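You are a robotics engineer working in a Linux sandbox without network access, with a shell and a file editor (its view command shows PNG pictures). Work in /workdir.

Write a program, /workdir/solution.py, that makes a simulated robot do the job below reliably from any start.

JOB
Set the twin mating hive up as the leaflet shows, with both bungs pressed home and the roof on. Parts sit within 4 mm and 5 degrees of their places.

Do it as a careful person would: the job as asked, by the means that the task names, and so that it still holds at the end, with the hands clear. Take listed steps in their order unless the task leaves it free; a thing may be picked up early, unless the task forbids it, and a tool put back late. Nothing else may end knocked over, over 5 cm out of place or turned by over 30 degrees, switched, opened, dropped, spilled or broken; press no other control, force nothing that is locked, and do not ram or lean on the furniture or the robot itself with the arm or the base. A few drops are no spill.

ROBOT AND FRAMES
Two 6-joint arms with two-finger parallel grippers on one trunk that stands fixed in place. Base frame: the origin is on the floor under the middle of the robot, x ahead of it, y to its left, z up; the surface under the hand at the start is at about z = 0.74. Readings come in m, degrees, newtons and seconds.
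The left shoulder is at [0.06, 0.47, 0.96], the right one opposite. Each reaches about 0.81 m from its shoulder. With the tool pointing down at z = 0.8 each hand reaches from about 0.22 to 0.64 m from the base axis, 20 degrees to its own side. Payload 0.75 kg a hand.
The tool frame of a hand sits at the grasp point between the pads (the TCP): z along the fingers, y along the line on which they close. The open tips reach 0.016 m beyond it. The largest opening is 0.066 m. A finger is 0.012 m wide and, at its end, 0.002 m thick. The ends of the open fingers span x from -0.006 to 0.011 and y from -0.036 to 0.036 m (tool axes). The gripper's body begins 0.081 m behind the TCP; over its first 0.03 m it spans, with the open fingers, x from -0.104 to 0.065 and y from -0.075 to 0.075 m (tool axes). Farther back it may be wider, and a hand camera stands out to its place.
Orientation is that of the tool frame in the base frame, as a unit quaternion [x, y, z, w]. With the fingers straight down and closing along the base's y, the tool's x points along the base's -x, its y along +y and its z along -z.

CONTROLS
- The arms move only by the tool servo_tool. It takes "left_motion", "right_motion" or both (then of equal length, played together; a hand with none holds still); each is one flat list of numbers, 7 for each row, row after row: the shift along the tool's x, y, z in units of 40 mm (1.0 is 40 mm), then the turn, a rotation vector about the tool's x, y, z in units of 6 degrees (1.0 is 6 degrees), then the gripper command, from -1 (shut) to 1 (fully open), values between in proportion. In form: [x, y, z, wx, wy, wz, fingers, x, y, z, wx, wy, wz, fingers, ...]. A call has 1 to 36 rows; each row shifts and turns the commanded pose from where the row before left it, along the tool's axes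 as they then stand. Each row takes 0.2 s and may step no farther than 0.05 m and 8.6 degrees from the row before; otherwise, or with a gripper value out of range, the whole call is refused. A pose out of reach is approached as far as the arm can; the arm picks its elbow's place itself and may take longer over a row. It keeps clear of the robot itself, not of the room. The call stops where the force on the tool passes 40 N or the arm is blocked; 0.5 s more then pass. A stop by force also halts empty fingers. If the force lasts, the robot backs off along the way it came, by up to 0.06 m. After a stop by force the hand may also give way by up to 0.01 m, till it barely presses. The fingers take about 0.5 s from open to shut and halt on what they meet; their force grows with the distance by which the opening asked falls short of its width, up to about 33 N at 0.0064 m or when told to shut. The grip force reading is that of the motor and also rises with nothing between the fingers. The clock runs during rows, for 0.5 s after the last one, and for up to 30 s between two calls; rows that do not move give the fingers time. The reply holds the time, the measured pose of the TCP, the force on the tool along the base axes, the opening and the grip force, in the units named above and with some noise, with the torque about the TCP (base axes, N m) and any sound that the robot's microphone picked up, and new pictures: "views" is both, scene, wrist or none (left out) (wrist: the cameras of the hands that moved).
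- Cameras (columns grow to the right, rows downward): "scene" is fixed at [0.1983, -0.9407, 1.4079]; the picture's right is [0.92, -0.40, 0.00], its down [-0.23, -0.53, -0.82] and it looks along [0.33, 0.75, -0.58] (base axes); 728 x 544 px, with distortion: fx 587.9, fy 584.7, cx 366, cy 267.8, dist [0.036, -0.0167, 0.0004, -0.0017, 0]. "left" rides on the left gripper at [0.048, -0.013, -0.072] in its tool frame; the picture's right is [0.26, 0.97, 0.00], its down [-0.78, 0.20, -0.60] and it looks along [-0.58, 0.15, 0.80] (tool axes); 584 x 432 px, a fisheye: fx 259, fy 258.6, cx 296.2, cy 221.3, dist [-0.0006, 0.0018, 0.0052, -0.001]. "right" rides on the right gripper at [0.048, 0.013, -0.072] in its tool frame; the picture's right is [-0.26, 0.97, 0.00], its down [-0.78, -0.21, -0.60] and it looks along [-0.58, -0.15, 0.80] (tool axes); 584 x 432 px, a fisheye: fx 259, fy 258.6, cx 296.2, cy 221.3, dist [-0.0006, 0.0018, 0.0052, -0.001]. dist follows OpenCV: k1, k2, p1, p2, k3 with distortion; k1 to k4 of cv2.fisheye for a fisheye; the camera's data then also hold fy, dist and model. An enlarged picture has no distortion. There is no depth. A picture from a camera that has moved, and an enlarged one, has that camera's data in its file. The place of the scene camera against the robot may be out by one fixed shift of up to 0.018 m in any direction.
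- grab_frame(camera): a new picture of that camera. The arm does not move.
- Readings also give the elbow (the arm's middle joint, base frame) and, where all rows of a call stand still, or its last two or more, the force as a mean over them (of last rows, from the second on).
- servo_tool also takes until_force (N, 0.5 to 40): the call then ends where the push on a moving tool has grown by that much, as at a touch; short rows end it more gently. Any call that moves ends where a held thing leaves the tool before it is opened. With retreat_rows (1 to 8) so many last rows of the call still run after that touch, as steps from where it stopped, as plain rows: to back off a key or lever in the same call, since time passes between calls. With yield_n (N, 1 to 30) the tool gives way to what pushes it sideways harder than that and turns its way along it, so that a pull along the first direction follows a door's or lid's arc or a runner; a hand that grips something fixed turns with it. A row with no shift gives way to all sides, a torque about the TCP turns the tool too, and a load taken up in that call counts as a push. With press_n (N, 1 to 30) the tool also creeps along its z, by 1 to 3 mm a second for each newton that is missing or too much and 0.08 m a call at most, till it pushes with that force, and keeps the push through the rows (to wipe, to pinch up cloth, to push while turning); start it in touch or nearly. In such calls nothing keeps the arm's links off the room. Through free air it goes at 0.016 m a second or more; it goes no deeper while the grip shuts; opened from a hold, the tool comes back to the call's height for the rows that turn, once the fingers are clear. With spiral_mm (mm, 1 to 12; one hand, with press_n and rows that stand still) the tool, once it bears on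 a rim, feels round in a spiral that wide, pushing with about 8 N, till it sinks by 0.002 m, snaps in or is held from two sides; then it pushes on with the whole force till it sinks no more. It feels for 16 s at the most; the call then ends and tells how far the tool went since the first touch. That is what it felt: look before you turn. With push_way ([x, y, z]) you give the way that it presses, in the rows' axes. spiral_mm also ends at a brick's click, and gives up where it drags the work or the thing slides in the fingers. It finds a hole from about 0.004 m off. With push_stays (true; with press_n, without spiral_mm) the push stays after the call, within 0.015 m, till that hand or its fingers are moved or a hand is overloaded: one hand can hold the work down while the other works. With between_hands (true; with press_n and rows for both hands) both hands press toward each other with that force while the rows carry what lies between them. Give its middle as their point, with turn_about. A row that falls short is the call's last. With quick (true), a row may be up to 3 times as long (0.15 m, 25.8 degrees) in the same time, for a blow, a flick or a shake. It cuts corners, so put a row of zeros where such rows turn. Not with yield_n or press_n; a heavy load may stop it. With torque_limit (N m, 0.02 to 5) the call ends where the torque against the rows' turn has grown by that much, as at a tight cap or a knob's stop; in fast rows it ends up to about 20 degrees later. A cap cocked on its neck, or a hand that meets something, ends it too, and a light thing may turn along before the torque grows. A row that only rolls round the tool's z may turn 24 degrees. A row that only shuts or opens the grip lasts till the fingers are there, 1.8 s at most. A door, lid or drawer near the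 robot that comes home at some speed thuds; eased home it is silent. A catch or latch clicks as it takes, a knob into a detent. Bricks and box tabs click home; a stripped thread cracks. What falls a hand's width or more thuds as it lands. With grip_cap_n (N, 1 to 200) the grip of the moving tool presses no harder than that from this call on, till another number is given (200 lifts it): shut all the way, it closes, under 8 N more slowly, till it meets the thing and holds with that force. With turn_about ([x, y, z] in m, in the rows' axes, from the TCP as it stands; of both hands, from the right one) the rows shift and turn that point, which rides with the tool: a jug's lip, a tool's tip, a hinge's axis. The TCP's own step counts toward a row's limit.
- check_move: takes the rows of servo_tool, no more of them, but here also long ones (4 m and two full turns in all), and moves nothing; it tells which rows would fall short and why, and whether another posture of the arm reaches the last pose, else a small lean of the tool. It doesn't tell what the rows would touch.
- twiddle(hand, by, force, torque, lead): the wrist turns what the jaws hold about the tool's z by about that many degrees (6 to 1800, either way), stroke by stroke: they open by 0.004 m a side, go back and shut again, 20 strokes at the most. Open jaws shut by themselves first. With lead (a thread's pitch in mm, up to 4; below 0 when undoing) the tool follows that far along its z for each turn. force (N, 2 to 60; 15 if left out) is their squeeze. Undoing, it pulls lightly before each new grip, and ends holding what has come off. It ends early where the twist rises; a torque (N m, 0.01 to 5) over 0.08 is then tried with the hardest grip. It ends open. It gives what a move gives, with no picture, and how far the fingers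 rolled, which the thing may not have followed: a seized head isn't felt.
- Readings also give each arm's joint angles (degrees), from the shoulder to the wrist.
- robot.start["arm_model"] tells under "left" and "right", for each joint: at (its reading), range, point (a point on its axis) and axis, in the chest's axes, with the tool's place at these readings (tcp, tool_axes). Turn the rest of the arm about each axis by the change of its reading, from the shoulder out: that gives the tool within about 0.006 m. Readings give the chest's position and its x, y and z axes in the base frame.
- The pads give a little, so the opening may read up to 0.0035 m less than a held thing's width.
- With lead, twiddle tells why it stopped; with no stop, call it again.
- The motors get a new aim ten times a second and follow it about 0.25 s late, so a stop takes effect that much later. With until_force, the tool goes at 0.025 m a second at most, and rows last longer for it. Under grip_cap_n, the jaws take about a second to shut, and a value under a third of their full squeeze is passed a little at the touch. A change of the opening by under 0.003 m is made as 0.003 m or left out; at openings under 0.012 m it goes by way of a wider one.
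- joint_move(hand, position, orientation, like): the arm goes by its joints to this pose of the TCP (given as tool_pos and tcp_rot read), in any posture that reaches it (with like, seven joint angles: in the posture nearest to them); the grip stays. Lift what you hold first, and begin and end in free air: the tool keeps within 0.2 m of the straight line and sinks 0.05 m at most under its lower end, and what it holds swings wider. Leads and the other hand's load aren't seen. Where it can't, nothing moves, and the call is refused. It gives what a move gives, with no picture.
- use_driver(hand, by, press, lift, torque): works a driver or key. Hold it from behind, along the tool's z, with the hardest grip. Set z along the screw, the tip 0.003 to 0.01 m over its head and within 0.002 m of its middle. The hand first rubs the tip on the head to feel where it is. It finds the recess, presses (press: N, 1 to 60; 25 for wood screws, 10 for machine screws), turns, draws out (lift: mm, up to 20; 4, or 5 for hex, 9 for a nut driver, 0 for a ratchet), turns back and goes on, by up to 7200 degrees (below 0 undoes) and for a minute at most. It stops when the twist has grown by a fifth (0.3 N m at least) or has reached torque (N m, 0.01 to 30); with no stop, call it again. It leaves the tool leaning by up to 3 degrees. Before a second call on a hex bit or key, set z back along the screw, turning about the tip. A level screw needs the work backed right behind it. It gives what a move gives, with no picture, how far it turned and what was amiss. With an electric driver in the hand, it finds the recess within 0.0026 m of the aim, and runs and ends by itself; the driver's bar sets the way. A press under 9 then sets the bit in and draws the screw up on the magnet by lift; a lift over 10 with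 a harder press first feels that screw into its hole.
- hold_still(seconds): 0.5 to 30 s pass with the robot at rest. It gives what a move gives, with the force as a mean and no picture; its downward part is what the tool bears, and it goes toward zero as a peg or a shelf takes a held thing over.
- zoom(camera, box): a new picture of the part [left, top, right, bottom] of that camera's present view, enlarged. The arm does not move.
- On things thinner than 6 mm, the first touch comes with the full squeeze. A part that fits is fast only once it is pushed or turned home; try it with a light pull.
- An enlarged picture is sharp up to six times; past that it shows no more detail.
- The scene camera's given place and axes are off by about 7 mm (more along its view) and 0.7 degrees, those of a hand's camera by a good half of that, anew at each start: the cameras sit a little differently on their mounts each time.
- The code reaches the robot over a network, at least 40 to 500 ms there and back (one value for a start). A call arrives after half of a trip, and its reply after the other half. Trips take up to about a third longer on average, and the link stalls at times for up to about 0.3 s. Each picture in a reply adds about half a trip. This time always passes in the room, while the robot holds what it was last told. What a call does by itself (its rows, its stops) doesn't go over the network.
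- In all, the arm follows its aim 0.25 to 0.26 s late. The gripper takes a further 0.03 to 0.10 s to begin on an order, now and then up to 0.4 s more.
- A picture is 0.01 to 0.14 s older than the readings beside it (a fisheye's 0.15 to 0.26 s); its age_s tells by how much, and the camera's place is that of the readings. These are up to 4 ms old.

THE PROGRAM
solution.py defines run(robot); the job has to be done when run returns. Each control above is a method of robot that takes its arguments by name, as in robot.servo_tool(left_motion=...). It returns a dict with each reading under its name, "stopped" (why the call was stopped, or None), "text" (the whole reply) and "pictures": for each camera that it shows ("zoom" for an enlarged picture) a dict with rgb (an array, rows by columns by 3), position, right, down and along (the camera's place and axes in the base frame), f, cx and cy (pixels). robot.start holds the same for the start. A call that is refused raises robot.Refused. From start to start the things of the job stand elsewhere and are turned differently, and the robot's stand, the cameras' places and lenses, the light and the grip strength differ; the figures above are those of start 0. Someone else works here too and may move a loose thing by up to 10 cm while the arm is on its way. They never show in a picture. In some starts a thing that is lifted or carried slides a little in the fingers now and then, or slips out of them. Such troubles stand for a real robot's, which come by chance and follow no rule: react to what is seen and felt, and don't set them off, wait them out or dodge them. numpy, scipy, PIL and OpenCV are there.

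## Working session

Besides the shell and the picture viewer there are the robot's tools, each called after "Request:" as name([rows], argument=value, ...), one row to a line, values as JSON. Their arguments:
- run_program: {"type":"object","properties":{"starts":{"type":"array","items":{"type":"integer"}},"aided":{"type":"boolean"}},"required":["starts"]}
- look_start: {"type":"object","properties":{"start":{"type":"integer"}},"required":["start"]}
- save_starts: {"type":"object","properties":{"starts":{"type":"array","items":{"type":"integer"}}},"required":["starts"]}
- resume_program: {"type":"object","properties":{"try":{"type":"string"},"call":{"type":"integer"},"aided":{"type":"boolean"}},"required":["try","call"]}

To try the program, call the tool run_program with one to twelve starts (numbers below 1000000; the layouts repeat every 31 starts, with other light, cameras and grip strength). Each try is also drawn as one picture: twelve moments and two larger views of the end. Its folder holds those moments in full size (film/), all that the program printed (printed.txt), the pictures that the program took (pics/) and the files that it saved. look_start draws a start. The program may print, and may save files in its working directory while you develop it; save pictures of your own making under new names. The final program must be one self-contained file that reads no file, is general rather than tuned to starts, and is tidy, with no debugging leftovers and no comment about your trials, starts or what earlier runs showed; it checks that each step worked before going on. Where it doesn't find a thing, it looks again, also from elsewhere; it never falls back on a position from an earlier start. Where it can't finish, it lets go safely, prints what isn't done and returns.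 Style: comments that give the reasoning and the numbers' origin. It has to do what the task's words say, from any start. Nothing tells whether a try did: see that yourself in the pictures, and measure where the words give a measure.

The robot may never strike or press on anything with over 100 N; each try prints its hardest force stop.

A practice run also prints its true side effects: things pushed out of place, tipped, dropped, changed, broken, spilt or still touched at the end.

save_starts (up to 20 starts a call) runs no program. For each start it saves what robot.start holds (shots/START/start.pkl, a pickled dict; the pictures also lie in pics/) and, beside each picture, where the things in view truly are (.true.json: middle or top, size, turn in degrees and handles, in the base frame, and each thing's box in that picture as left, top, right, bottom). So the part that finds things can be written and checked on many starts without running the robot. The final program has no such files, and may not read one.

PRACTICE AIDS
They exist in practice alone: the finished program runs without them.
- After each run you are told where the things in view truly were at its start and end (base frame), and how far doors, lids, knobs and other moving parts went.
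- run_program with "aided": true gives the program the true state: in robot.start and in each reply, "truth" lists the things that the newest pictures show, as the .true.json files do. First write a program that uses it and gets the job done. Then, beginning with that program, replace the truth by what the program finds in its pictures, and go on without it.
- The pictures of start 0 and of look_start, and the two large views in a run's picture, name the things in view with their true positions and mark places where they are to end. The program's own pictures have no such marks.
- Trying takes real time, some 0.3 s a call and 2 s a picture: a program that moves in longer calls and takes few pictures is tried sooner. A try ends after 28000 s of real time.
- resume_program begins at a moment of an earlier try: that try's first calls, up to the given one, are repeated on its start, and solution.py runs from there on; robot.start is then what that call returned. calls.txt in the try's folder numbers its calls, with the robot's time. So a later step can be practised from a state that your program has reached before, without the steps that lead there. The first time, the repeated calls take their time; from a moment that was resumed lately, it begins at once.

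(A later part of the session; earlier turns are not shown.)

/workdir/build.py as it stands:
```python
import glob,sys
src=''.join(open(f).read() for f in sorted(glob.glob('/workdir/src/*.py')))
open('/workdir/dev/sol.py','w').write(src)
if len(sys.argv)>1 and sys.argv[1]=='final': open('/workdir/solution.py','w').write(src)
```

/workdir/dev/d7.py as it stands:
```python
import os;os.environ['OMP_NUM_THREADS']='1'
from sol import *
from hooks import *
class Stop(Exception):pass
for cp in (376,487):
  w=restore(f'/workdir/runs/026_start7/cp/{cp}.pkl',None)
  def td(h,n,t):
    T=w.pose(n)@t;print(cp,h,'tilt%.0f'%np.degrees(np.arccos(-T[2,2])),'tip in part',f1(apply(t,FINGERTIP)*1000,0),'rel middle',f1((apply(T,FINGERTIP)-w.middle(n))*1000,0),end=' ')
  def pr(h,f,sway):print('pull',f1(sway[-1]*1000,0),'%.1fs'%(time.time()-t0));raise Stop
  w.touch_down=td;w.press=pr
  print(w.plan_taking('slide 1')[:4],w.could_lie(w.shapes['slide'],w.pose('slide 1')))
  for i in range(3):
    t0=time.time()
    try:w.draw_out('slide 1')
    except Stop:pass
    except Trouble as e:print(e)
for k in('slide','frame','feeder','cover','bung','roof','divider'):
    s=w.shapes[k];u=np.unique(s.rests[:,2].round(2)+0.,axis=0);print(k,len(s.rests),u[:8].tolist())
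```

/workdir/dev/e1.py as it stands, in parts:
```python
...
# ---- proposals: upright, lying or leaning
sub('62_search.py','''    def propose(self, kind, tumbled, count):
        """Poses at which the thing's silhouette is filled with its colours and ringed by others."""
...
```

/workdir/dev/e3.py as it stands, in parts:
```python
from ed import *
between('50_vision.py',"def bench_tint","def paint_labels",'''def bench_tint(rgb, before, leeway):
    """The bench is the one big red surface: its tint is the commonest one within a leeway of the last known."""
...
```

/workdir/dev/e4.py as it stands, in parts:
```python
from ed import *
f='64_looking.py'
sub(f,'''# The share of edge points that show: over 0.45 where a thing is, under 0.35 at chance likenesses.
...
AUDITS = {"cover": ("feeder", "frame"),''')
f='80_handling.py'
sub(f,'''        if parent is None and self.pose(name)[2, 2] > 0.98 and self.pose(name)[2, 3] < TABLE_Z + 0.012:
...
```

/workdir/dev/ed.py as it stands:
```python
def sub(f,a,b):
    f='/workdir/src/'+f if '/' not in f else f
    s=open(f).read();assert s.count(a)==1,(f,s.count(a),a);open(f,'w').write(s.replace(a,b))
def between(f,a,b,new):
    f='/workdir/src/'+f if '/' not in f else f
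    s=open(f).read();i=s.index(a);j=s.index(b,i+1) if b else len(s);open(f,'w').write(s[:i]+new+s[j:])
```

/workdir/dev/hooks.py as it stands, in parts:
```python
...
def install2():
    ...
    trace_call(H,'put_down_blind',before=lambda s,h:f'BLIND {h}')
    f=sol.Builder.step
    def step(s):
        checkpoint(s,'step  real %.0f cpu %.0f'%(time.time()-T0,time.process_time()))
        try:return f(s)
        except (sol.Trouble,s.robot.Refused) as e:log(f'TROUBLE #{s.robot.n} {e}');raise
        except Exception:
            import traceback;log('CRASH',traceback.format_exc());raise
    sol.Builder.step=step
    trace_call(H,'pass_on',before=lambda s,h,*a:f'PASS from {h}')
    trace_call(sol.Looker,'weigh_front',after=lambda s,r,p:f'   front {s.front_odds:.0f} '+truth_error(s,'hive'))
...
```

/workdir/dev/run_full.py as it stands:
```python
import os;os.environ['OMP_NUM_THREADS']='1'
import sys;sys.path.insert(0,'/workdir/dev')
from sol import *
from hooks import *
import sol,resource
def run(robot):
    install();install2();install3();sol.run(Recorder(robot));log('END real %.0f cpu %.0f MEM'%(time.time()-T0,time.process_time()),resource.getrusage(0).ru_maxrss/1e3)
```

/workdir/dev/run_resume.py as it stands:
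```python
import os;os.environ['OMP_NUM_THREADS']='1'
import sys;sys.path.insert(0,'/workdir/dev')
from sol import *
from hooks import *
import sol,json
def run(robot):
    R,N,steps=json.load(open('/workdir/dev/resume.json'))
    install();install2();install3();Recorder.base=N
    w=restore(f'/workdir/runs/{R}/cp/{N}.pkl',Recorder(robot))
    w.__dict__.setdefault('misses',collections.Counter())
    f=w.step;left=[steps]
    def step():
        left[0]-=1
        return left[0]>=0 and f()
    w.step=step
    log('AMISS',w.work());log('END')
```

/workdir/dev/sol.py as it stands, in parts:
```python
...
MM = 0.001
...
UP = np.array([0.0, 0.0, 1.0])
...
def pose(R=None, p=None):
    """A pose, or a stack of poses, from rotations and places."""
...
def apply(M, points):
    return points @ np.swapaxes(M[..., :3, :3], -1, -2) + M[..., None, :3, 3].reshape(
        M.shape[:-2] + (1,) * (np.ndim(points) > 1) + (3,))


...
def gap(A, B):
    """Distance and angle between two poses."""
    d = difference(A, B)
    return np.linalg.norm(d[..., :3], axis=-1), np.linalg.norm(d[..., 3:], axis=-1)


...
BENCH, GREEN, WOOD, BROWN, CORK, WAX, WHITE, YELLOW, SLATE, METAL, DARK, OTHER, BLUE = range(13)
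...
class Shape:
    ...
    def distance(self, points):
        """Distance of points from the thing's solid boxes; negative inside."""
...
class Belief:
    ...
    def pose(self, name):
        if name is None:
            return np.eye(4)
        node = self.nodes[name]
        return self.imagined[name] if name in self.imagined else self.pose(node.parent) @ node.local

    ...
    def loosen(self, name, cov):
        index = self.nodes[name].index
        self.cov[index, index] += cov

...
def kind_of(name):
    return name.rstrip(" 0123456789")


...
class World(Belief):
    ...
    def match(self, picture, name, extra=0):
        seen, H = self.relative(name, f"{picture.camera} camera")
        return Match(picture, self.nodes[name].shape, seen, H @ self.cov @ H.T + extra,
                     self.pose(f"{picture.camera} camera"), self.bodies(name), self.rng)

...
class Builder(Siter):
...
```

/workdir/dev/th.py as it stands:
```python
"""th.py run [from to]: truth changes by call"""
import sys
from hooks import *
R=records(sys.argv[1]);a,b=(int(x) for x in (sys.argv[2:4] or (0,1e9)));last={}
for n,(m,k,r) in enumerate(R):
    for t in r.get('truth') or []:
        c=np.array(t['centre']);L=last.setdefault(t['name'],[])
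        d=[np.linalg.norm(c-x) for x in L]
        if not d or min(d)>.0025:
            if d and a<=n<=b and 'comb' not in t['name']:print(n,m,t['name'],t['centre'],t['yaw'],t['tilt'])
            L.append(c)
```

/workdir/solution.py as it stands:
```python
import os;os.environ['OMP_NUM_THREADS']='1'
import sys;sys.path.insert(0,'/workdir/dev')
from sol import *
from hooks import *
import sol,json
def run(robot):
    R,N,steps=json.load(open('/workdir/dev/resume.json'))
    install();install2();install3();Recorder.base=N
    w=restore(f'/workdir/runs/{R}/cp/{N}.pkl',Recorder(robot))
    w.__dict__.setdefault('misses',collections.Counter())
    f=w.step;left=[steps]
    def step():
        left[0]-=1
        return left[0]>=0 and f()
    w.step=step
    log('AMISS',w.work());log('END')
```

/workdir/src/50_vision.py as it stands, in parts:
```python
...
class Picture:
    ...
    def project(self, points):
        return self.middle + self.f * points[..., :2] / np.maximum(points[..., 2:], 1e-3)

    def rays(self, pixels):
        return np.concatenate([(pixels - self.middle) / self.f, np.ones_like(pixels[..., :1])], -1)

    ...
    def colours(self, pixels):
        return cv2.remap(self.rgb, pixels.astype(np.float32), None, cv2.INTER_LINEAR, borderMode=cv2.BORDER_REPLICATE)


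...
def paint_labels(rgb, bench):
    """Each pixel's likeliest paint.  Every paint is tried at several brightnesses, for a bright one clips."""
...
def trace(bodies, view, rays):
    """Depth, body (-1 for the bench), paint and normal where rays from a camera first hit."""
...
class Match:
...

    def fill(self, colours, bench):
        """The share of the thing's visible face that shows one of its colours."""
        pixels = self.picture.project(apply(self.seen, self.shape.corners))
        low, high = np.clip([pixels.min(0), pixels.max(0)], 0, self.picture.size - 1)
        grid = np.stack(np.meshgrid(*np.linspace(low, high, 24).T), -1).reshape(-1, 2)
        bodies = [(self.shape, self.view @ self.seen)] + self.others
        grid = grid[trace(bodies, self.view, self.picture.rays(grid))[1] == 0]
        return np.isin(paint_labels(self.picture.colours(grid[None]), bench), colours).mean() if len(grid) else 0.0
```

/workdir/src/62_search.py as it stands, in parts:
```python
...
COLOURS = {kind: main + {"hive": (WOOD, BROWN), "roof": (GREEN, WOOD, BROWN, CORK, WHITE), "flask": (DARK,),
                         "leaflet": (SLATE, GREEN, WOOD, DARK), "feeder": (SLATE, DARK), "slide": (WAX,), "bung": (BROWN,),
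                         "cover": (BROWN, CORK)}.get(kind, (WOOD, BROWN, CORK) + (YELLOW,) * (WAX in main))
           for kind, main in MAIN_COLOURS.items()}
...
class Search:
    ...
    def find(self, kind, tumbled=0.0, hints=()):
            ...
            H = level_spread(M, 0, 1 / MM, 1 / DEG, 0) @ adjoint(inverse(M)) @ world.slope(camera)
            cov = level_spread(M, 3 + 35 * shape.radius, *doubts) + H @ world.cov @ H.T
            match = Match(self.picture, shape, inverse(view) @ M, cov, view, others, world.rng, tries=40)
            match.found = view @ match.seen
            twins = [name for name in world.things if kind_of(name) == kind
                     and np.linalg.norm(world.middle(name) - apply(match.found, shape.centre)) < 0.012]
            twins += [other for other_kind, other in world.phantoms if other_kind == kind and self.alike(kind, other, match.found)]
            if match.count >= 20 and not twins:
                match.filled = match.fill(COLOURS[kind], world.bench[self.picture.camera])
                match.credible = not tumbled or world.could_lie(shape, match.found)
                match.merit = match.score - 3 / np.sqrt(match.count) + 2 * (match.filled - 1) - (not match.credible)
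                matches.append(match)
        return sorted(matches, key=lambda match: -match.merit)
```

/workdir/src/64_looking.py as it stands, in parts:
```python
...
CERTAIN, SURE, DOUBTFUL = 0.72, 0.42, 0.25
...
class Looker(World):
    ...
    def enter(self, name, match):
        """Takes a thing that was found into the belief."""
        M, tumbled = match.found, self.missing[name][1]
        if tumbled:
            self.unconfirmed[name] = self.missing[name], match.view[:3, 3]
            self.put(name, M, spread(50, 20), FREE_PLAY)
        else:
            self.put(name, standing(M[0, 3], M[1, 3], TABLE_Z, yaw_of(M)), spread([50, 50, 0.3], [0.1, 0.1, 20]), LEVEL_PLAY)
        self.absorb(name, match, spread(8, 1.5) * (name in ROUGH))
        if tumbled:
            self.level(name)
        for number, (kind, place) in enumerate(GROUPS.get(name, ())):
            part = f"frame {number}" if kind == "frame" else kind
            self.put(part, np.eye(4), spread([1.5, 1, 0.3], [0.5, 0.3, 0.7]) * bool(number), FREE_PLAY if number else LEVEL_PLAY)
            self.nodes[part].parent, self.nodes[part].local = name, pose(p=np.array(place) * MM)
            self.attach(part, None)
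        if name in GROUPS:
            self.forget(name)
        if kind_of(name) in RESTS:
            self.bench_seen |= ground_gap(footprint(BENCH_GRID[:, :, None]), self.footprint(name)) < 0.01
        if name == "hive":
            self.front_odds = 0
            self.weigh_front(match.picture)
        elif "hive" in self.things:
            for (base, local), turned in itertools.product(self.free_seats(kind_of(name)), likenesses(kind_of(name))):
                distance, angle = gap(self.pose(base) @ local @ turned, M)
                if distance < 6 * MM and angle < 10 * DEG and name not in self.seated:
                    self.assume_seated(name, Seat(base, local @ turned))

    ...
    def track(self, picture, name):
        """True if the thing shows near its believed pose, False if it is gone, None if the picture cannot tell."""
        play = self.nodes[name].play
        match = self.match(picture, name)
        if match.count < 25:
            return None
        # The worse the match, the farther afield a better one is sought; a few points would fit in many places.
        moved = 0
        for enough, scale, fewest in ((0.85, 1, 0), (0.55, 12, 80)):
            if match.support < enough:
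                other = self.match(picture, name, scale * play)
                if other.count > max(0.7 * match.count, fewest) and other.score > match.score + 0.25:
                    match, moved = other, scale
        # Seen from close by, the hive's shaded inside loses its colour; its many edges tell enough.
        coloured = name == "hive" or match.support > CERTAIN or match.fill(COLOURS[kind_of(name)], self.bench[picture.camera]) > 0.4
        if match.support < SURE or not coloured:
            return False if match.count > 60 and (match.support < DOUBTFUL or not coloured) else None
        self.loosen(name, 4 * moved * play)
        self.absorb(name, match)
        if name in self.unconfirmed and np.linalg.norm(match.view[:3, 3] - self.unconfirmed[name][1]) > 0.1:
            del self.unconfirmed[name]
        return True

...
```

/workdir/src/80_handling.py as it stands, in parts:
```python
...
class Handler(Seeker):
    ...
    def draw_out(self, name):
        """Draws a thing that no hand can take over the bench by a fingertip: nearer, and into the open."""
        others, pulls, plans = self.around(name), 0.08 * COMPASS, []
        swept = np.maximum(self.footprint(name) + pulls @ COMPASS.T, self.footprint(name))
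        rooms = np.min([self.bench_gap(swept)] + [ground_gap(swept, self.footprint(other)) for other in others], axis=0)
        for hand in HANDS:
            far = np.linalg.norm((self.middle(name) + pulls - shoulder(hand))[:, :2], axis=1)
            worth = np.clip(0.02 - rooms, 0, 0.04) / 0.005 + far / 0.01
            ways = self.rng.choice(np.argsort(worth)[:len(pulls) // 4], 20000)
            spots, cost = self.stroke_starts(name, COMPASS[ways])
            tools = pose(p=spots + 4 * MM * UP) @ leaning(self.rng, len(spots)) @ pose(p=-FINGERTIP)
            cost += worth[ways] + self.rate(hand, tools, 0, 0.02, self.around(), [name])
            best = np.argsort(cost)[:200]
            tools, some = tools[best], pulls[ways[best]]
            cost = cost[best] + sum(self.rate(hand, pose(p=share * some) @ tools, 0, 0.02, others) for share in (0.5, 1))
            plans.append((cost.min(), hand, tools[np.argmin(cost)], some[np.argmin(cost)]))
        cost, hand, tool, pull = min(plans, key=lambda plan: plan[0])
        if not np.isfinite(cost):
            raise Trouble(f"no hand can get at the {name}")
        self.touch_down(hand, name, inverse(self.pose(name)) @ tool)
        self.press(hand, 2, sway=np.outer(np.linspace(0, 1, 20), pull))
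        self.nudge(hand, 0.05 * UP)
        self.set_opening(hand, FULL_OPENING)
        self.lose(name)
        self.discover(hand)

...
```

Request:
resume_program(try="runs/026_start7", call=363, aided=true)

```text
start 7: the program crashed; ended at 887 s after 0 calls; force stops 0; side effects: none; picture: runs/027_start7/film.png
truly, at the start (base frame, m): twin mating hive middle [0.56, -0.05, 0.797], turned -90.0 degrees; divider middle [0.405, 0.302, 0.8], turned 0.0 degrees; mini frame middle [0.58, 0.307, 0.799], turned 0.0 degrees; mini frame middle [0.58, 0.259, 0.799], turned 0.0 degrees; mini frame middle [0.58, 0.211, 0.799], turned 0.0 degrees; mini frame middle [0.58, 0.163, 0.799], turned 0.0 degrees; mini feeder middle [0.523, 0.407, 0.78], turned -12.0 degrees; queen guard slide middle [0.298, -0.18, 0.752], turned 147.0 degrees; inner cover middle [0.383, 0.074, 0.752], turned 16.0 degrees; mini feeder middle [0.347, 0.41, 0.78], turned -14.0 degrees; queen guard slide middle [0.706, -0.206, 0.744], turned 22.0 degrees; inner cover middle [0.388, -0.108, 0.752], turned -9.0 degrees; mating hive roof middle [0.46, -0.442, 0.775], turned -144.0 degrees; cork bung middle [0.606, -0.242, 0.749], turned -60.0 degrees; cork bung middle [0.684, -0.367, 0.749], turned -35.0 degrees
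truly, at the end (base frame, m): twin mating hive middle [0.435, 0.011, 0.797], turned 8.0 degrees; divider middle [0.434, 0.02, 0.802], turned 98.0 degrees; mini frame middle [0.458, 0.024, 0.804], turned -82.0 degrees; mini frame middle [0.41, 0.018, 0.804], turned -82.0 degrees; mini frame middle [0.493, 0.028, 0.804], turned -82.0 degrees; mini frame middle [0.376, 0.012, 0.804], turned -82.0 degrees; mini feeder middle [0.339, 0.007, 0.809], turned 98.0 degrees; queen guard slide middle [0.505, -0.055, 0.777], turned 8.0 degrees; inner cover middle [0.364, 0.193, 0.752], turned -83.0 degrees; mini feeder middle [0.529, 0.034, 0.809], turned 98.0 degrees; queen guard slide middle [0.706, -0.206, 0.744], turned 22.0 degrees; inner cover middle [0.668, -0.523, 0.752], turned -54.0 degrees; mating hive roof middle [0.46, -0.442, 0.775], turned -144.0 degrees; cork bung middle [0.606, -0.242, 0.749], turned -60.0 degrees; cork bung middle [0.684, -0.367, 0.749], turned -35.0 degrees; leaflet middle [0.785, 0.072, 0.873], turned -86.0 degrees
Traceback (most recent call last):
  File "solution.py", line 16, in run
    log('AMISS',w.work());log('END')
                ~~~~~~^^
  File "/workdir/dev/sol.py", line 2781, in work
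    if not self.step():
           ~~~~~~~~~^^
  File "solution.py", line 14, in step
    return left[0]>=0 and f()
                          ~^^
  File "/workdir/dev/hooks.py", line 153, in step
    checkpoint(s,'step  real %.0f cpu %.0f'%(time.time()-T0,time.process_time()))
    ~~~~~~~~~~^^^^^^^^^^^^^^^^^^^^^^^^^^^^^^^^^^^^^^^^^^^^^^^^^^^^^^^^^^^^^^^^^^^
  File "/workdir/dev/hooks.py", line 110, in checkpoint
    os.makedirs('cp',exist_ok=True);pickle.dump(w,open(f'cp/{r.n+r.base}.pkl','wb'))
                                    ~~~~~~~~~~~^^^^^^^^^^^^^^^^^^^^^^^^^^^^^^^^^^^^^
AttributeError: Can't get local object 'run.<locals>.step'
```

```bash
cd /workdir/dev && python - <<'E'
s=open('run_resume.py').read()
s=s.replace("f=w.step;left=[steps]","f=sol.Builder.step;left=[steps]").replace("def step():","def step(s):").replace("and f()","and f(s)").replace("w.step=step","sol.Builder.step=step")
open('run_resume.py','w').write(s)
E
cp run_resume.py ../solution.py
```

```text
(no output)
```

Request:
resume_program(try="runs/026_start7", call=363, aided=true)

```text
start 7: the program ran to its end; ended at 1222 s after 138 calls; force stops 0; side effects: mh guard1 is still touched; picture: runs/028_start7/film.png
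truly, at the start (base frame, m): twin mating hive middle [0.56, -0.05, 0.797], turned -90.0 degrees; divider middle [0.405, 0.302, 0.8], turned 0.0 degrees; mini frame middle [0.58, 0.307, 0.799], turned 0.0 degrees; mini frame middle [0.58, 0.259, 0.799], turned 0.0 degrees; mini frame middle [0.58, 0.211, 0.799], turned 0.0 degrees; mini frame middle [0.58, 0.163, 0.799], turned 0.0 degrees; mini feeder middle [0.523, 0.407, 0.78], turned -12.0 degrees; queen guard slide middle [0.298, -0.18, 0.752], turned 147.0 degrees; inner cover middle [0.383, 0.074, 0.752], turned 16.0 degrees; mini feeder middle [0.347, 0.41, 0.78], turned -14.0 degrees; queen guard slide middle [0.706, -0.206, 0.744], turned 22.0 degrees; inner cover middle [0.388, -0.108, 0.752], turned -9.0 degrees; mating hive roof middle [0.46, -0.442, 0.775], turned -144.0 degrees; cork bung middle [0.606, -0.242, 0.749], turned -60.0 degrees; cork bung middle [0.684, -0.367, 0.749], turned -35.0 degrees
truly, at the end (base frame, m): twin mating hive middle [0.427, 0.02, 0.797], turned 5.0 degrees; divider middle [0.426, 0.029, 0.802], turned 95.0 degrees; mini frame middle [0.45, 0.032, 0.804], turned -85.0 degrees; mini frame middle [0.402, 0.028, 0.804], turned -85.0 degrees; mini frame middle [0.485, 0.034, 0.804], turned -85.0 degrees; mini frame middle [0.368, 0.024, 0.804], turned -85.0 degrees; mini feeder middle [0.331, 0.02, 0.809], turned 95.0 degrees; queen guard slide middle [0.493, -0.05, 0.777], turned 5.0 degrees; inner cover middle [0.364, 0.193, 0.752], turned -83.0 degrees; mini feeder middle [0.521, 0.038, 0.809], turned 95.0 degrees; queen guard slide middle [0.411, -0.041, 0.985], turned 8.0 degrees; inner cover middle [0.668, -0.523, 0.752], turned -54.0 degrees; mating hive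 roof middle [0.46, -0.442, 0.775], turned -144.0 degrees; cork bung middle [0.606, -0.242, 0.749], turned -60.0 degrees; cork bung middle [0.684, -0.367, 0.749], turned -35.0 degrees; leaflet middle [0.785, 0.072, 0.873], turned -86.0 degrees
```

```bash
cd /workdir; dev/hl 028_start7; dev/lg 028_start7 "travel\|CHECKP\|press\|nudge\|vote\|before" | head -30; python dev/th.py 028_start7 | grep slide | head -12
```

```text
028_start7 drawout touch ~ #15R:slide1 pass [#28 slide 1 is not where it was] refitT pass #34L:slide1 pass #49R:slide1 set ~ ~ [#80 slide 1 is not where it was] refitT set ~ ~ [#100 slide 1 is not where it was] refitT set ~ ~ ~ [#119 slide 1 is not where it was] refitT pass #125L:slide1 END
DRAWOUT slide 1
 TOUCH right slide 1 tilt40(5.1 3.6 33.3)
      #8 moved(0.2 0.7 -5.5) F(-2 -2 4)
      #9 moved(-56.7 24.1 -15.5) F(7 -0 5)
 LOSE #12 slide 1 err(13 10 -7) yaw15 tilt65/90
REACH #15 right slide 1 pinch(15 -1 28) w55 tilt41 err(2 4 -0) yaw1 tilt90/90
 GRIP #23 slide 1 q(25 57 62 -27 24 -137) F(-4 -2 2) w53.7
PASS from right
TROUBLE #28 the slide 1 is not where it was
 REFIT True
PASS from right
REACH #34 left slide 1 pinch(0 -1 30) w40 tilt96 err(-0 1 0) yaw-0 tilt22/21
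 GRIP #41 slide 1 q(-33 -1 132 -137 56 -52) F(-1 2 0) w39.0
PASS from left
REACH #49 right slide 1 pinch(0 -14 47) w12 tilt38 err(-0 1 0) yaw-0 tilt49/49
 GRIP #57 slide 1 q(67 23 71 -27 58 3) F(-1 -4 -0) w10.7
SET right slide 1 (-60 -72 10) t=1057
  watch #65 slide 1 off(-2.5 -21.2 54.2)(4.7 1.1 0.3) sd(0.8 TRUE (0 -1 -0)t1
  watch #72 slide 1 off(-0.6 -5.2 39.0)(4.9 0.6 -0.2) sd(0.6 TRUE (0 -1 -0)t1
      #75 moved(-0.5 0.1 -0.4) F(4 -3 4) off(4.0 -3.1 28.2)(5.3 -0.6 -0.8) sd(0.8
      #76 moved(-14.1 7.6 -3.0) F(0 -3 4) off(-9.0 6.7 25.3)(5.7 0.1 -1.4) sd(0.9 
TROUBLE #80 the slide 1 is not where it was
 REFIT True
SET right slide 1 (-60 -72 10) t=1106
  watch #87 slide 1 off(-4.6 -10.6 56.7)(5.5 -0.5 -0.5) sd(0 TRUE (1 -1 -0)t1
  watch #93 slide 1 off(-0.4 -4.1 39.2)(4.8 0.2 0.2) sd(0.8  TRUE (1 -1 -0)t1
      #96 moved(-0.2 -0.0 0.0) F(2 -0 3) off(2.8 -2.0 28.9)(4.8 -0.5 -0.4) sd(0.9
      #97 moved(-5.5 -0.6 -8.1) F(1 -4 2) off(-2.8 -2.0 20.8)(4.9 -0.3 -0.7) sd(0.
TROUBLE #100 the slide 1 is not where it was
 REFIT True
0 start queen guard slide [0.706, -0.206, 0.744] 22.0 64
9 servo_tool queen guard slide [0.695, -0.212, 0.752] 7.0 90
24 servo_tool queen guard slide [0.697, -0.213, 0.778] 6.0 90
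26 servo_tool queen guard slide [0.359, 0.072, 1.052] -125.0 37
27 servo_tool queen guard slide [0.265, 0.105, 1.078] -120.0 24
32 servo_tool queen guard slide [0.263, 0.104, 1.099] -119.0 25
33 servo_tool queen guard slide [0.373, 0.13, 1.085] -160.0 21
40 servo_tool queen guard slide [0.373, 0.129, 1.088] -160.0 21
48 servo_tool queen guard slide [0.367, 0.031, 1.011] 159.0 49
63 servo_tool queen guard slide [0.387, -0.09, 0.834] 8.0 9
66 servo_tool queen guard slide [0.387, -0.075, 0.818] 8.0 9
73 servo_tool queen guard slide [0.391, -0.074, 0.813] 7.0 9
```

```bash
cd /workdir; awk '/#57 slide/,/#101/' runs/028_start7/log.txt | grep -v "finger\|CHECKP" | cut -c1-175 | head -80; python dev/th.py 028_start7 60 100 | grep "slide\|hive" | head -40; cd dev; S=400 python ov.py 028_start7 72 72r 70 79 79r 80
```

```text
 GRIP #57 slide 1 q(67 23 71 -27 58 3) F(-1 -4 -0) w10.7
    glide #59 miss(0.6 -1.4 1.7) 0.7 F(4 -4 -0)
    glide #60 miss(0.7 -0.4 0.6) 0.2 F(5 -4 -1)
   track #61 right slide 1 True s0.90/2.09 n290 d (-1.3 -3.3 -0.9) (-3.5 1.5 -0.4)
  travel #62 left miss(2.5 -1.0 10.4) 0.6 q(44 -20 108 -1 60 -1) F(2 3 2) w56.0
SET right slide 1 (-60 -72 10) t=1057
  travel #64 right miss(0.2 -16.3 13.0) 0.3 q(40 26 96 28 46 108) F(-2 -1 1) w10.7
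   track #65 right hive True s0.84/1.37 n450 s0.83/1.42 n450 d (0.6 0.4 0.2) (0.2 -0.3 -0.0)
   track #65 right slide 1 True s0.97/2.00 n288 d (-0.8 0.1 -0.1) (0.0 0.9 0.1)
  watch #65 slide 1 off(-2.5 -21.2 54.2)(4.7 1.1 0.3) sd(0.8 TRUE (0 -1 -0)t1
    glide #66 miss(-0.5 -0.7 -0.2) 0.6 F(-3 -4 1)
    glide #67 miss(1.9 -0.2 0.0) 0.5 F(5 4 0)
    glide #68 miss(1.1 -0.2 0.1) 0.4 F(1 -1 1)
    glide #69 miss(-2.1 -0.5 -0.0) 0.5 F(-3 -3 2)
    glide #70 miss(-0.5 -0.4 -0.8) 0.5 F(-3 -5 2)
   track #71 right hive True s0.86/1.74 n450 d (0.3 -0.1 -0.1) (-0.0 -0.0 -0.1)
   track #71 right slide 1 True s0.97/2.68 n284 d (-0.2 -0.1 -0.1) (-0.0 0.2 0.1)
   track #72 scene hive True s0.85/1.63 n219 d (0.1 0.0 -0.0) (0.0 -0.0 -0.0)
  watch #72 slide 1 off(-0.6 -5.2 39.0)(4.9 0.6 -0.2) sd(0.6 TRUE (0 -1 -0)t1
    glide #73 miss(4.8 -4.3 -0.1) 0.6 F(-2 -6 2)
    glide #74 miss(4.9 -2.2 1.8) 0.5 F(-0 -6 6)
    press(2,) swayTrue
      #75 moved(-0.5 0.1 -0.4) F(4 -3 4) off(4.0 -3.1 28.2)(5.3 -0.6 -0.8) sd(0.8
    press(2,) swayTrue
      #76 moved(-14.1 7.6 -3.0) F(0 -3 4) off(-9.0 6.7 25.3)(5.7 0.1 -1.4) sd(0.9 
    glide #77 miss(-8.0 8.0 -1.7) 1.3 F(-6 -6 14)
    glide #78 miss(-9.2 9.3 -3.6) 1.0 F(-3 -0 8)
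    glide #79 miss(-9.0 9.9 -0.7) 0.8 F(-3 -2 16)
   track #80 right hive True s0.22/-1.39 n371 s0.83/1.55 n435 d (-2.1 9.3 0.5) (0.1 0.1 -2.7)
   track #80 right slide 1 False s0.65/-0.12 n273 s0.64/0.06 n129 d (0.0 0.0 0.0) (0.0 0.0 0.0)
TROUBLE #80 the slide 1 is not where it was
   track #82 right slide 1 False s0.63/-0.17 n275 s0.66/0.03 n128 d (0.0 0.0 0.0) (0.0 0.0 0.0)
 REFIT True
   nudge right (0 0 120)
    glide #84 miss(-1.3 -3.6 -17.9) 1.9 F(1 -2 0)
    glide #85 miss(-9.1 7.8 2.3) 1.8 F(2 3 1)
SET right slide 1 (-60 -72 10) t=1106
  travel #86 right miss(-5.7 -10.4 16.0) 0.8 q(43 25 97 26 44 113) F(0 -0 2) w11.0
   track #87 right hive True s0.88/1.66 n450 d (-3.1 -3.6 -0.1) (-0.1 0.2 0.5)
   track #87 right slide 1 True s0.95/2.54 n291 d (-0.1 -0.2 -0.1) (-0.2 0.0 0.4)
  watch #87 slide 1 off(-4.6 -10.6 56.7)(5.5 -0.5 -0.5) sd(0 TRUE (1 -1 -0)t1
    glide #88 miss(-2.4 -1.8 -1.9) 0.5 F(-3 -3 1)
    glide #89 miss(0.9 1.4 0.9) 0.7 F(-4 -2 1)
    glide #90 miss(-0.9 -0.3 0.1) 0.4 F(3 3 -2)
    glide #91 miss(-0.6 -0.3 0.3) 0.2 F(3 3 -3)
   track #92 right hive True s0.88/1.72 n450 d (-0.6 -0.6 0.3) (0.1 0.0 0.3)
   track #92 right slide 1 True s0.95/2.61 n290 d (-0.1 -0.0 -0.1) (-0.0 0.1 0.3)
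   track #93 scene hive True s0.81/1.51 n244 s0.82/1.51 n245 d (-2.2 -1.6 -0.0) (-0.0 -0.0 0.2)
  watch #93 slide 1 off(-0.4 -4.1 39.2)(4.8 0.2 0.2) sd(0.8  TRUE (1 -1 -0)t1
    glide #94 miss(3.0 -1.5 0.4) 0.4 F(-3 -3 1)
    glide #95 miss(3.5 -1.4 2.0) 0.7 F(0 -3 5)
    press(2,) swayTrue
      #96 moved(-0.2 -0.0 0.0) F(2 -0 3) off(2.8 -2.0 28.9)(4.8 -0.5 -0.4) sd(0.9
    press(2,) swayTrue
      #97 moved(-5.5 -0.6 -8.1) F(1 -4 2) off(-2.8 -2.0 20.8)(4.9 -0.3 -0.7) sd(0.
    glide #98 miss(-2.1 -0.6 -0.8) 0.1 F(-2 -6 2)
    glide #99 miss(-1.0 0.7 -0.2) 0.2 F(-3 -6 3)
   track #100 right hive True s0.92/1.86 n449 d (0.4 0.9 -0.4) (-0.0 0.0 0.1)
   track #100 right slide 1 False s0.47/-0.35 n87 s0.51/-0.23 n85 s0.53/-0.10 n79 d (0.0 0.0 0.0) (0.0 0.0 0.0)
TROUBLE #100 the slide 1 is not where it was
   track #102 right slide 1 False s0.46/-0.32 n87 s0.51/-0.20 n85 s0.52/-0.17 n84 d (0.0 0.0 0.0) (0.0 0.0 0.0)
 REFIT True
   nudge right (0 0 120)
    glide #104 miss(-6.2 4.2 -2.8) 0.8 F(1 -1 -2)
SET right slide 1 (-60 -72 10) t=1143
  travel #105 right miss(-7.2 -10.1 15.8) 0.7 q(44 25 96 22 46 117) F(-0 1 1) w10.7
   track #106 right hive True s0.92/1.86 n450 d (-0.7 0.5 -0.4) (-0.0 -0.1 -0.0)
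   track #106 right slide 1 True s0.97/2.66 n291 d (-0.6 -2.8 -0.8) (-3.0 0.7 -0.0)
  watch #106 slide 1 off(-7.6 -16.0 57.0)(2.2 0.6 0.6) sd(0.7 TRUE (-0 -0 -0)t2
    glide #107 miss(-0.5 -2.2 -1.9) 0.5 F(-3 -3 2)
    glide #108 miss(0.3 0.1 0.6) 0.2 F(-1 -2 1)
   track #109 right hive True s0.89/1.61 n450 d (0.0 0.0 0.2) (0.0 -0.1 -0.0)
   track #109 right slide 1 True s0.96/2.67 n290 d (-0.1 -0.1 -0.3) (-0.1 0.1 0.1)
   track #110 scene hive True s0.85/1.61 n239 s0.85/1.61 n240 d (-0.4 0.5 0.0) (0.0 -0.0 0.1)
  watch #110 slide 1 off(0.3 -4.8 38.2)(4.8 0.0 0.0) sd(0.6 0 TRUE (-0 -0 -0)t2
    glide #111 miss(0.6 -1.4 0.1) 0.4 F(-2 -4 1)
    glide #112 miss(3.0 -1.0 2.6) 0.5 F(-4 -6 6)
    press(2,) swayTrue
      #113 moved(0.2 0.1 -0.0) F(0 -3 4) off(3.1 -1.7 29.4)(5.3 -0.3 -0.0) sd(0.7
    press(2,) swayTrue
63 servo_tool queen guard slide [0.387, -0.09, 0.834] 8.0 9
66 servo_tool queen guard slide [0.387, -0.075, 0.818] 8.0 9
73 servo_tool queen guard slide [0.391, -0.074, 0.813] 7.0 9
74 servo_tool queen guard slide [0.391, -0.072, 0.807] 7.0 9
76 servo_tool twin mating hive [0.431, 0.019, 0.797] 5.0 0
76 servo_tool queen guard slide [0.497, -0.05, 0.777] 5.0 1
76 servo_tool queen guard slide [0.377, -0.064, 0.804] 6.0 10
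77 servo_tool queen guard slide [0.378, -0.062, 0.794] 5.0 5
78 servo_tool queen guard slide [0.378, -0.061, 0.782] 5.0 2
79 servo_tool queen guard slide [0.378, -0.061, 0.777] 5.0 2
84 servo_tool twin mating hive [0.428, 0.015, 0.797] 6.0 0
84 servo_tool queen guard slide [0.496, -0.053, 0.777] 6.0 1
84 servo_tool queen guard slide [0.377, -0.065, 0.879] 7.0 1
85 servo_tool queen guard slide [0.369, -0.053, 0.899] 8.0 3
86 servo_tool queen guard slide [0.374, -0.075, 0.835] 6.0 6
88 servo_tool queen guard slide [0.376, -0.07, 0.817] 7.0 6
89 servo_tool queen guard slide [0.378, -0.067, 0.817] 7.0 6
94 servo_tool queen guard slide [0.38, -0.067, 0.814] 7.0 6
95 servo_tool queen guard slide [0.381, -0.067, 0.808] 7.0 6
97 servo_tool queen guard slide [0.375, -0.067, 0.8] 6.0 6
98 servo_tool queen guard slide [0.375, -0.065, 0.791] 7.0 2
99 servo_tool queen guard slide [0.376, -0.064, 0.782] 7.0 2
```

View /workdir/v/a.png

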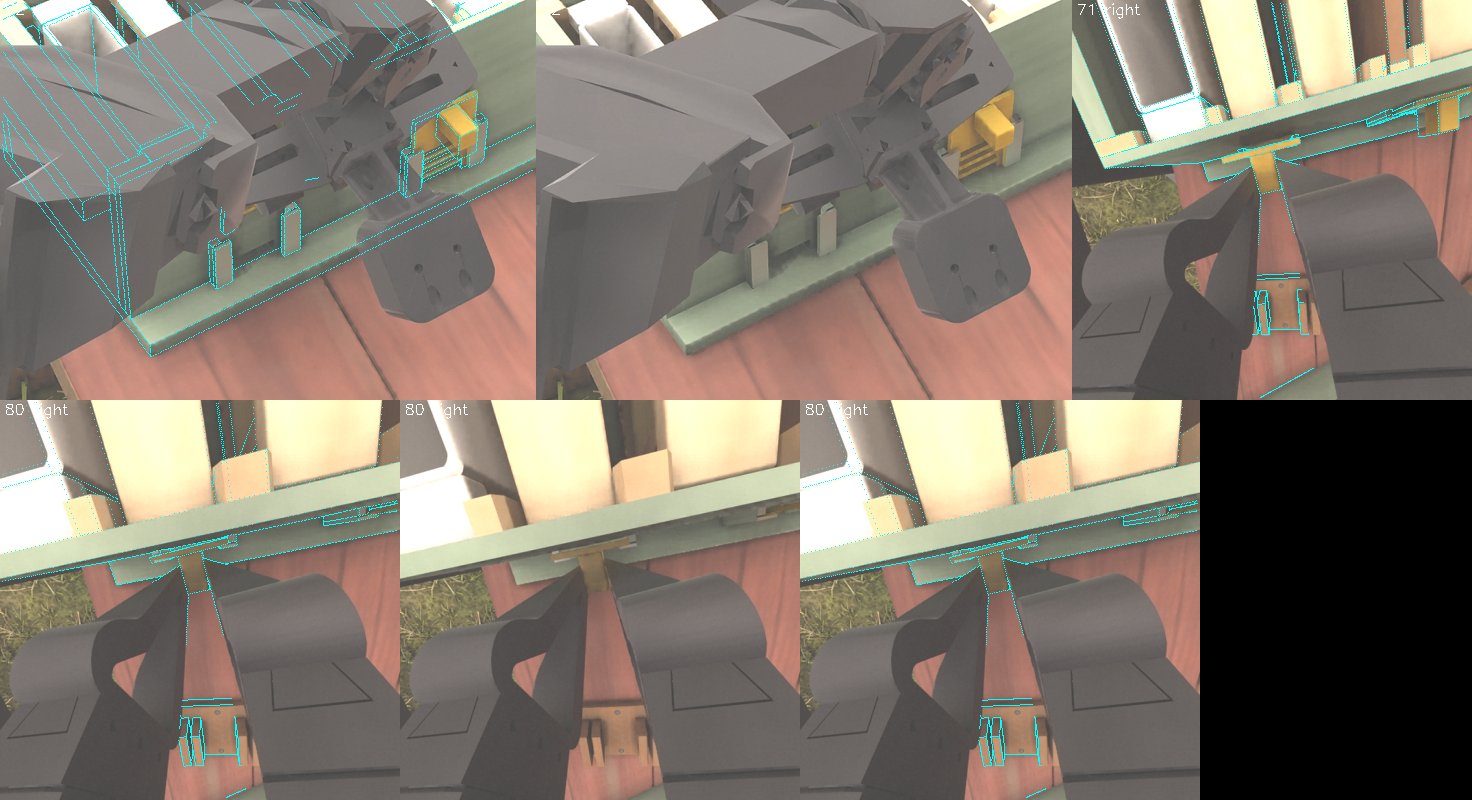

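```bash
cd /workdir/dev && python - <<'E'
from ed import *
f='64_looking.py'
between(f,"        # Seen from close by, the hive's shaded","        self.loosen(name, 4 * moved",'''        if match.support < CERTAIN:
            # In deep shade a thing loses its colour, so only the bench's own colour tells that it is gone.
            labels = match.face_labels(self.bench[picture.camera])
            gone = match.support < DOUBTFUL or np.mean(labels == BENCH) > 0.5
            if gone or match.support < SURE or name != "hive" and np.isin(labels, COLOURS[kind_of(name)]).mean() < 0.4:
                return False if gone and match.count > 60 else None
''')
between('50_vision.py',"    def fill(self",None,'''    def face_labels(self, bench):
        """The paints that show on the thing's visible face."""
        pixels = self.picture.project(apply(self.seen, self.shape.corners))
        low, high = np.clip([pixels.min(0), pixels.max(0)], 0, self.picture.size - 1)
        grid = np.stack(np.meshgrid(*np.linspace(low, high, 24).T), -1).reshape(-1, 2)
        bodies = [(self.shape, self.view @ self.seen)] + self.others
        grid = grid[trace(bodies, self.view, self.picture.rays(grid))[1] == 0]
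        return paint_labels(self.picture.colours(grid[None]), bench)[0] if len(grid) else np.array([OTHER])
''')
sub('62_search.py',"match.fill(COLOURS[kind], world.bench[self.picture.camera])","np.isin(match.face_labels(world.bench[self.picture.camera]), COLOURS[kind]).mean()")
sub('80_handling.py',"pose(p=spots + 4 * MM * UP)","pose(p=spots + 7 * MM * UP)")
E
cd ..; python build.py; cd dev; sed -i 's/(376,487)/(363,)/; s/range(3)/range(5)/; /^for k in/,$d' d7.py; python d7.py; echo '["026_start7",363,5]' > resume.json
```

```text
(np.float64(inf), 'left', 'slide 1', np.int64(0)) True
363 right tilt42 tip in part (3 6 15) rel middle (-4 19 11) pull (-31 -74 0) 1.7s
363 right tilt45 tip in part (4 6 32) rel middle (2 5 18) pull (-71 37 0) 1.7s
363 right tilt42 tip in part (5 6 24) rel middle (1 12 15) pull (-74 31 0) 1.7s
363 right tilt40 tip in part (5 6 31) rel middle (3 7 18) pull (-71 37 0) 1.7s
363 right tilt44 tip in part (8 6 18) rel middle (1 18 12) pull (-40 -69 0) 1.8s
```

Request:
resume_program(try="runs/026_start7", call=363, aided=true)

```text
start 7: the program ran to its end; ended at 1027 s after 54 calls; force stops 0; side effects: mh guard1 is still touched; picture: runs/029_start7/film.png
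truly, at the start (base frame, m): twin mating hive middle [0.56, -0.05, 0.797], turned -90.0 degrees; divider middle [0.405, 0.302, 0.8], turned 0.0 degrees; mini frame middle [0.58, 0.307, 0.799], turned 0.0 degrees; mini frame middle [0.58, 0.259, 0.799], turned 0.0 degrees; mini frame middle [0.58, 0.211, 0.799], turned 0.0 degrees; mini frame middle [0.58, 0.163, 0.799], turned 0.0 degrees; mini feeder middle [0.523, 0.407, 0.78], turned -12.0 degrees; queen guard slide middle [0.298, -0.18, 0.752], turned 147.0 degrees; inner cover middle [0.383, 0.074, 0.752], turned 16.0 degrees; mini feeder middle [0.347, 0.41, 0.78], turned -14.0 degrees; queen guard slide middle [0.706, -0.206, 0.744], turned 22.0 degrees; inner cover middle [0.388, -0.108, 0.752], turned -9.0 degrees; mating hive roof middle [0.46, -0.442, 0.775], turned -144.0 degrees; cork bung middle [0.606, -0.242, 0.749], turned -60.0 degrees; cork bung middle [0.684, -0.367, 0.749], turned -35.0 degrees
truly, at the end (base frame, m): twin mating hive middle [0.435, 0.011, 0.797], turned 8.0 degrees; divider middle [0.434, 0.02, 0.802], turned 98.0 degrees; mini frame middle [0.458, 0.024, 0.804], turned -82.0 degrees; mini frame middle [0.41, 0.018, 0.804], turned -82.0 degrees; mini frame middle [0.493, 0.028, 0.804], turned -82.0 degrees; mini frame middle [0.376, 0.012, 0.804], turned -82.0 degrees; mini feeder middle [0.339, 0.007, 0.809], turned 98.0 degrees; queen guard slide middle [0.505, -0.055, 0.777], turned 8.0 degrees; inner cover middle [0.364, 0.193, 0.752], turned -83.0 degrees; mini feeder middle [0.529, 0.034, 0.809], turned 98.0 degrees; queen guard slide middle [0.396, -0.102, 1.067], turned -130.0 degrees; inner cover middle [0.668, -0.523, 0.752], turned -54.0 degrees; mating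 hive roof middle [0.46, -0.442, 0.775], turned -144.0 degrees; cork bung middle [0.606, -0.242, 0.749], turned -60.0 degrees; cork bung middle [0.684, -0.367, 0.749], turned -35.0 degrees
```

```bash
cd /workdir; dev/hl 029_start7; dev/lg 029_start7 "travel\|CHECKP\|press\|nudge\|vote\|before" | head -30; python dev/th.py 029_start7 | grep slide | head -6
```

```text
029_start7 drawout touch ~ #14R:slide1 [#19 slide 1 is not where it was] seek #29R:slide1 pass #41L:slide1 END
DRAWOUT slide 1
 TOUCH right slide 1 tilt41(6.0 6.3 16.3)
      #7 moved(-2.8 3.4 -11.1) F(-7 -2 4)
      #8 moved(-29.5 -54.1 -0.7) F(4 5 6)
 LOSE #11 slide 1 err(14 59 -7) yaw-32 tilt65/90
REACH #14 right slide 1 pinch(15 -1 28) w55 tilt48 err(0 4 -1) yaw-0 tilt91/90
 LOSE #19 slide 1 err(1 3 0) yaw0 tilt90/90
TROUBLE #19 the slide 1 is not where it was
SEEK ['slide 1']
REACH #29 right slide 1 pinch(15 -1 28) w55 tilt33 err(4 5 -2) yaw0 tilt90/90
 GRIP #37 slide 1 q(11 62 48 32 48 124) F(-8 -1 2) w53.7
PASS from right
REACH #41 left slide 1 pinch(0 -1 30) w40 tilt97 err(1 1 0) yaw0 tilt27/26
 GRIP #49 slide 1 q(-69 34 83 132 46 15) F(-2 3 2) w39.0
AMISS None
END
0 start queen guard slide [0.706, -0.206, 0.744] 22.0 64
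8 servo_tool queen guard slide [0.694, -0.245, 0.747] 45.0 70
9 servo_tool queen guard slide [0.694, -0.261, 0.752] 54.0 90
38 servo_tool queen guard slide [0.696, -0.261, 0.776] 55.0 89
40 servo_tool queen guard slide [0.397, -0.101, 1.066] -130.0 26
48 servo_tool queen guard slide [0.395, -0.101, 1.068] -130.0 26
```

```bash
cd /workdir/dev && python - <<'E'
from ed import *
f='64_looking.py'
sub(f,'''        if name in self.unconfirmed and np.linalg.norm(match.view[:3, 3] - self.unconfirmed[name][1]) > 0.1:
            del self.unconfirmed[name]
''','''        # A chance likeness does not outlast a change of the viewpoint by a fifth of its distance.
        if name in self.unconfirmed and gap(match.view, self.unconfirmed[name][1])[0] > 0.2 * np.linalg.norm(match.seen[:3, 3]):
            del self.unconfirmed[name]
''')
sub(f,"self.missing[name], match.view[:3, 3]","self.missing[name], match.view")
E
cd ..; python build.py; cp dev/run_full.py solution.py; cp -r src bak/src_030; df -h /workdir | tail -1
```

```text
/dev/vda        252G  7.0G   75G   9% /
```

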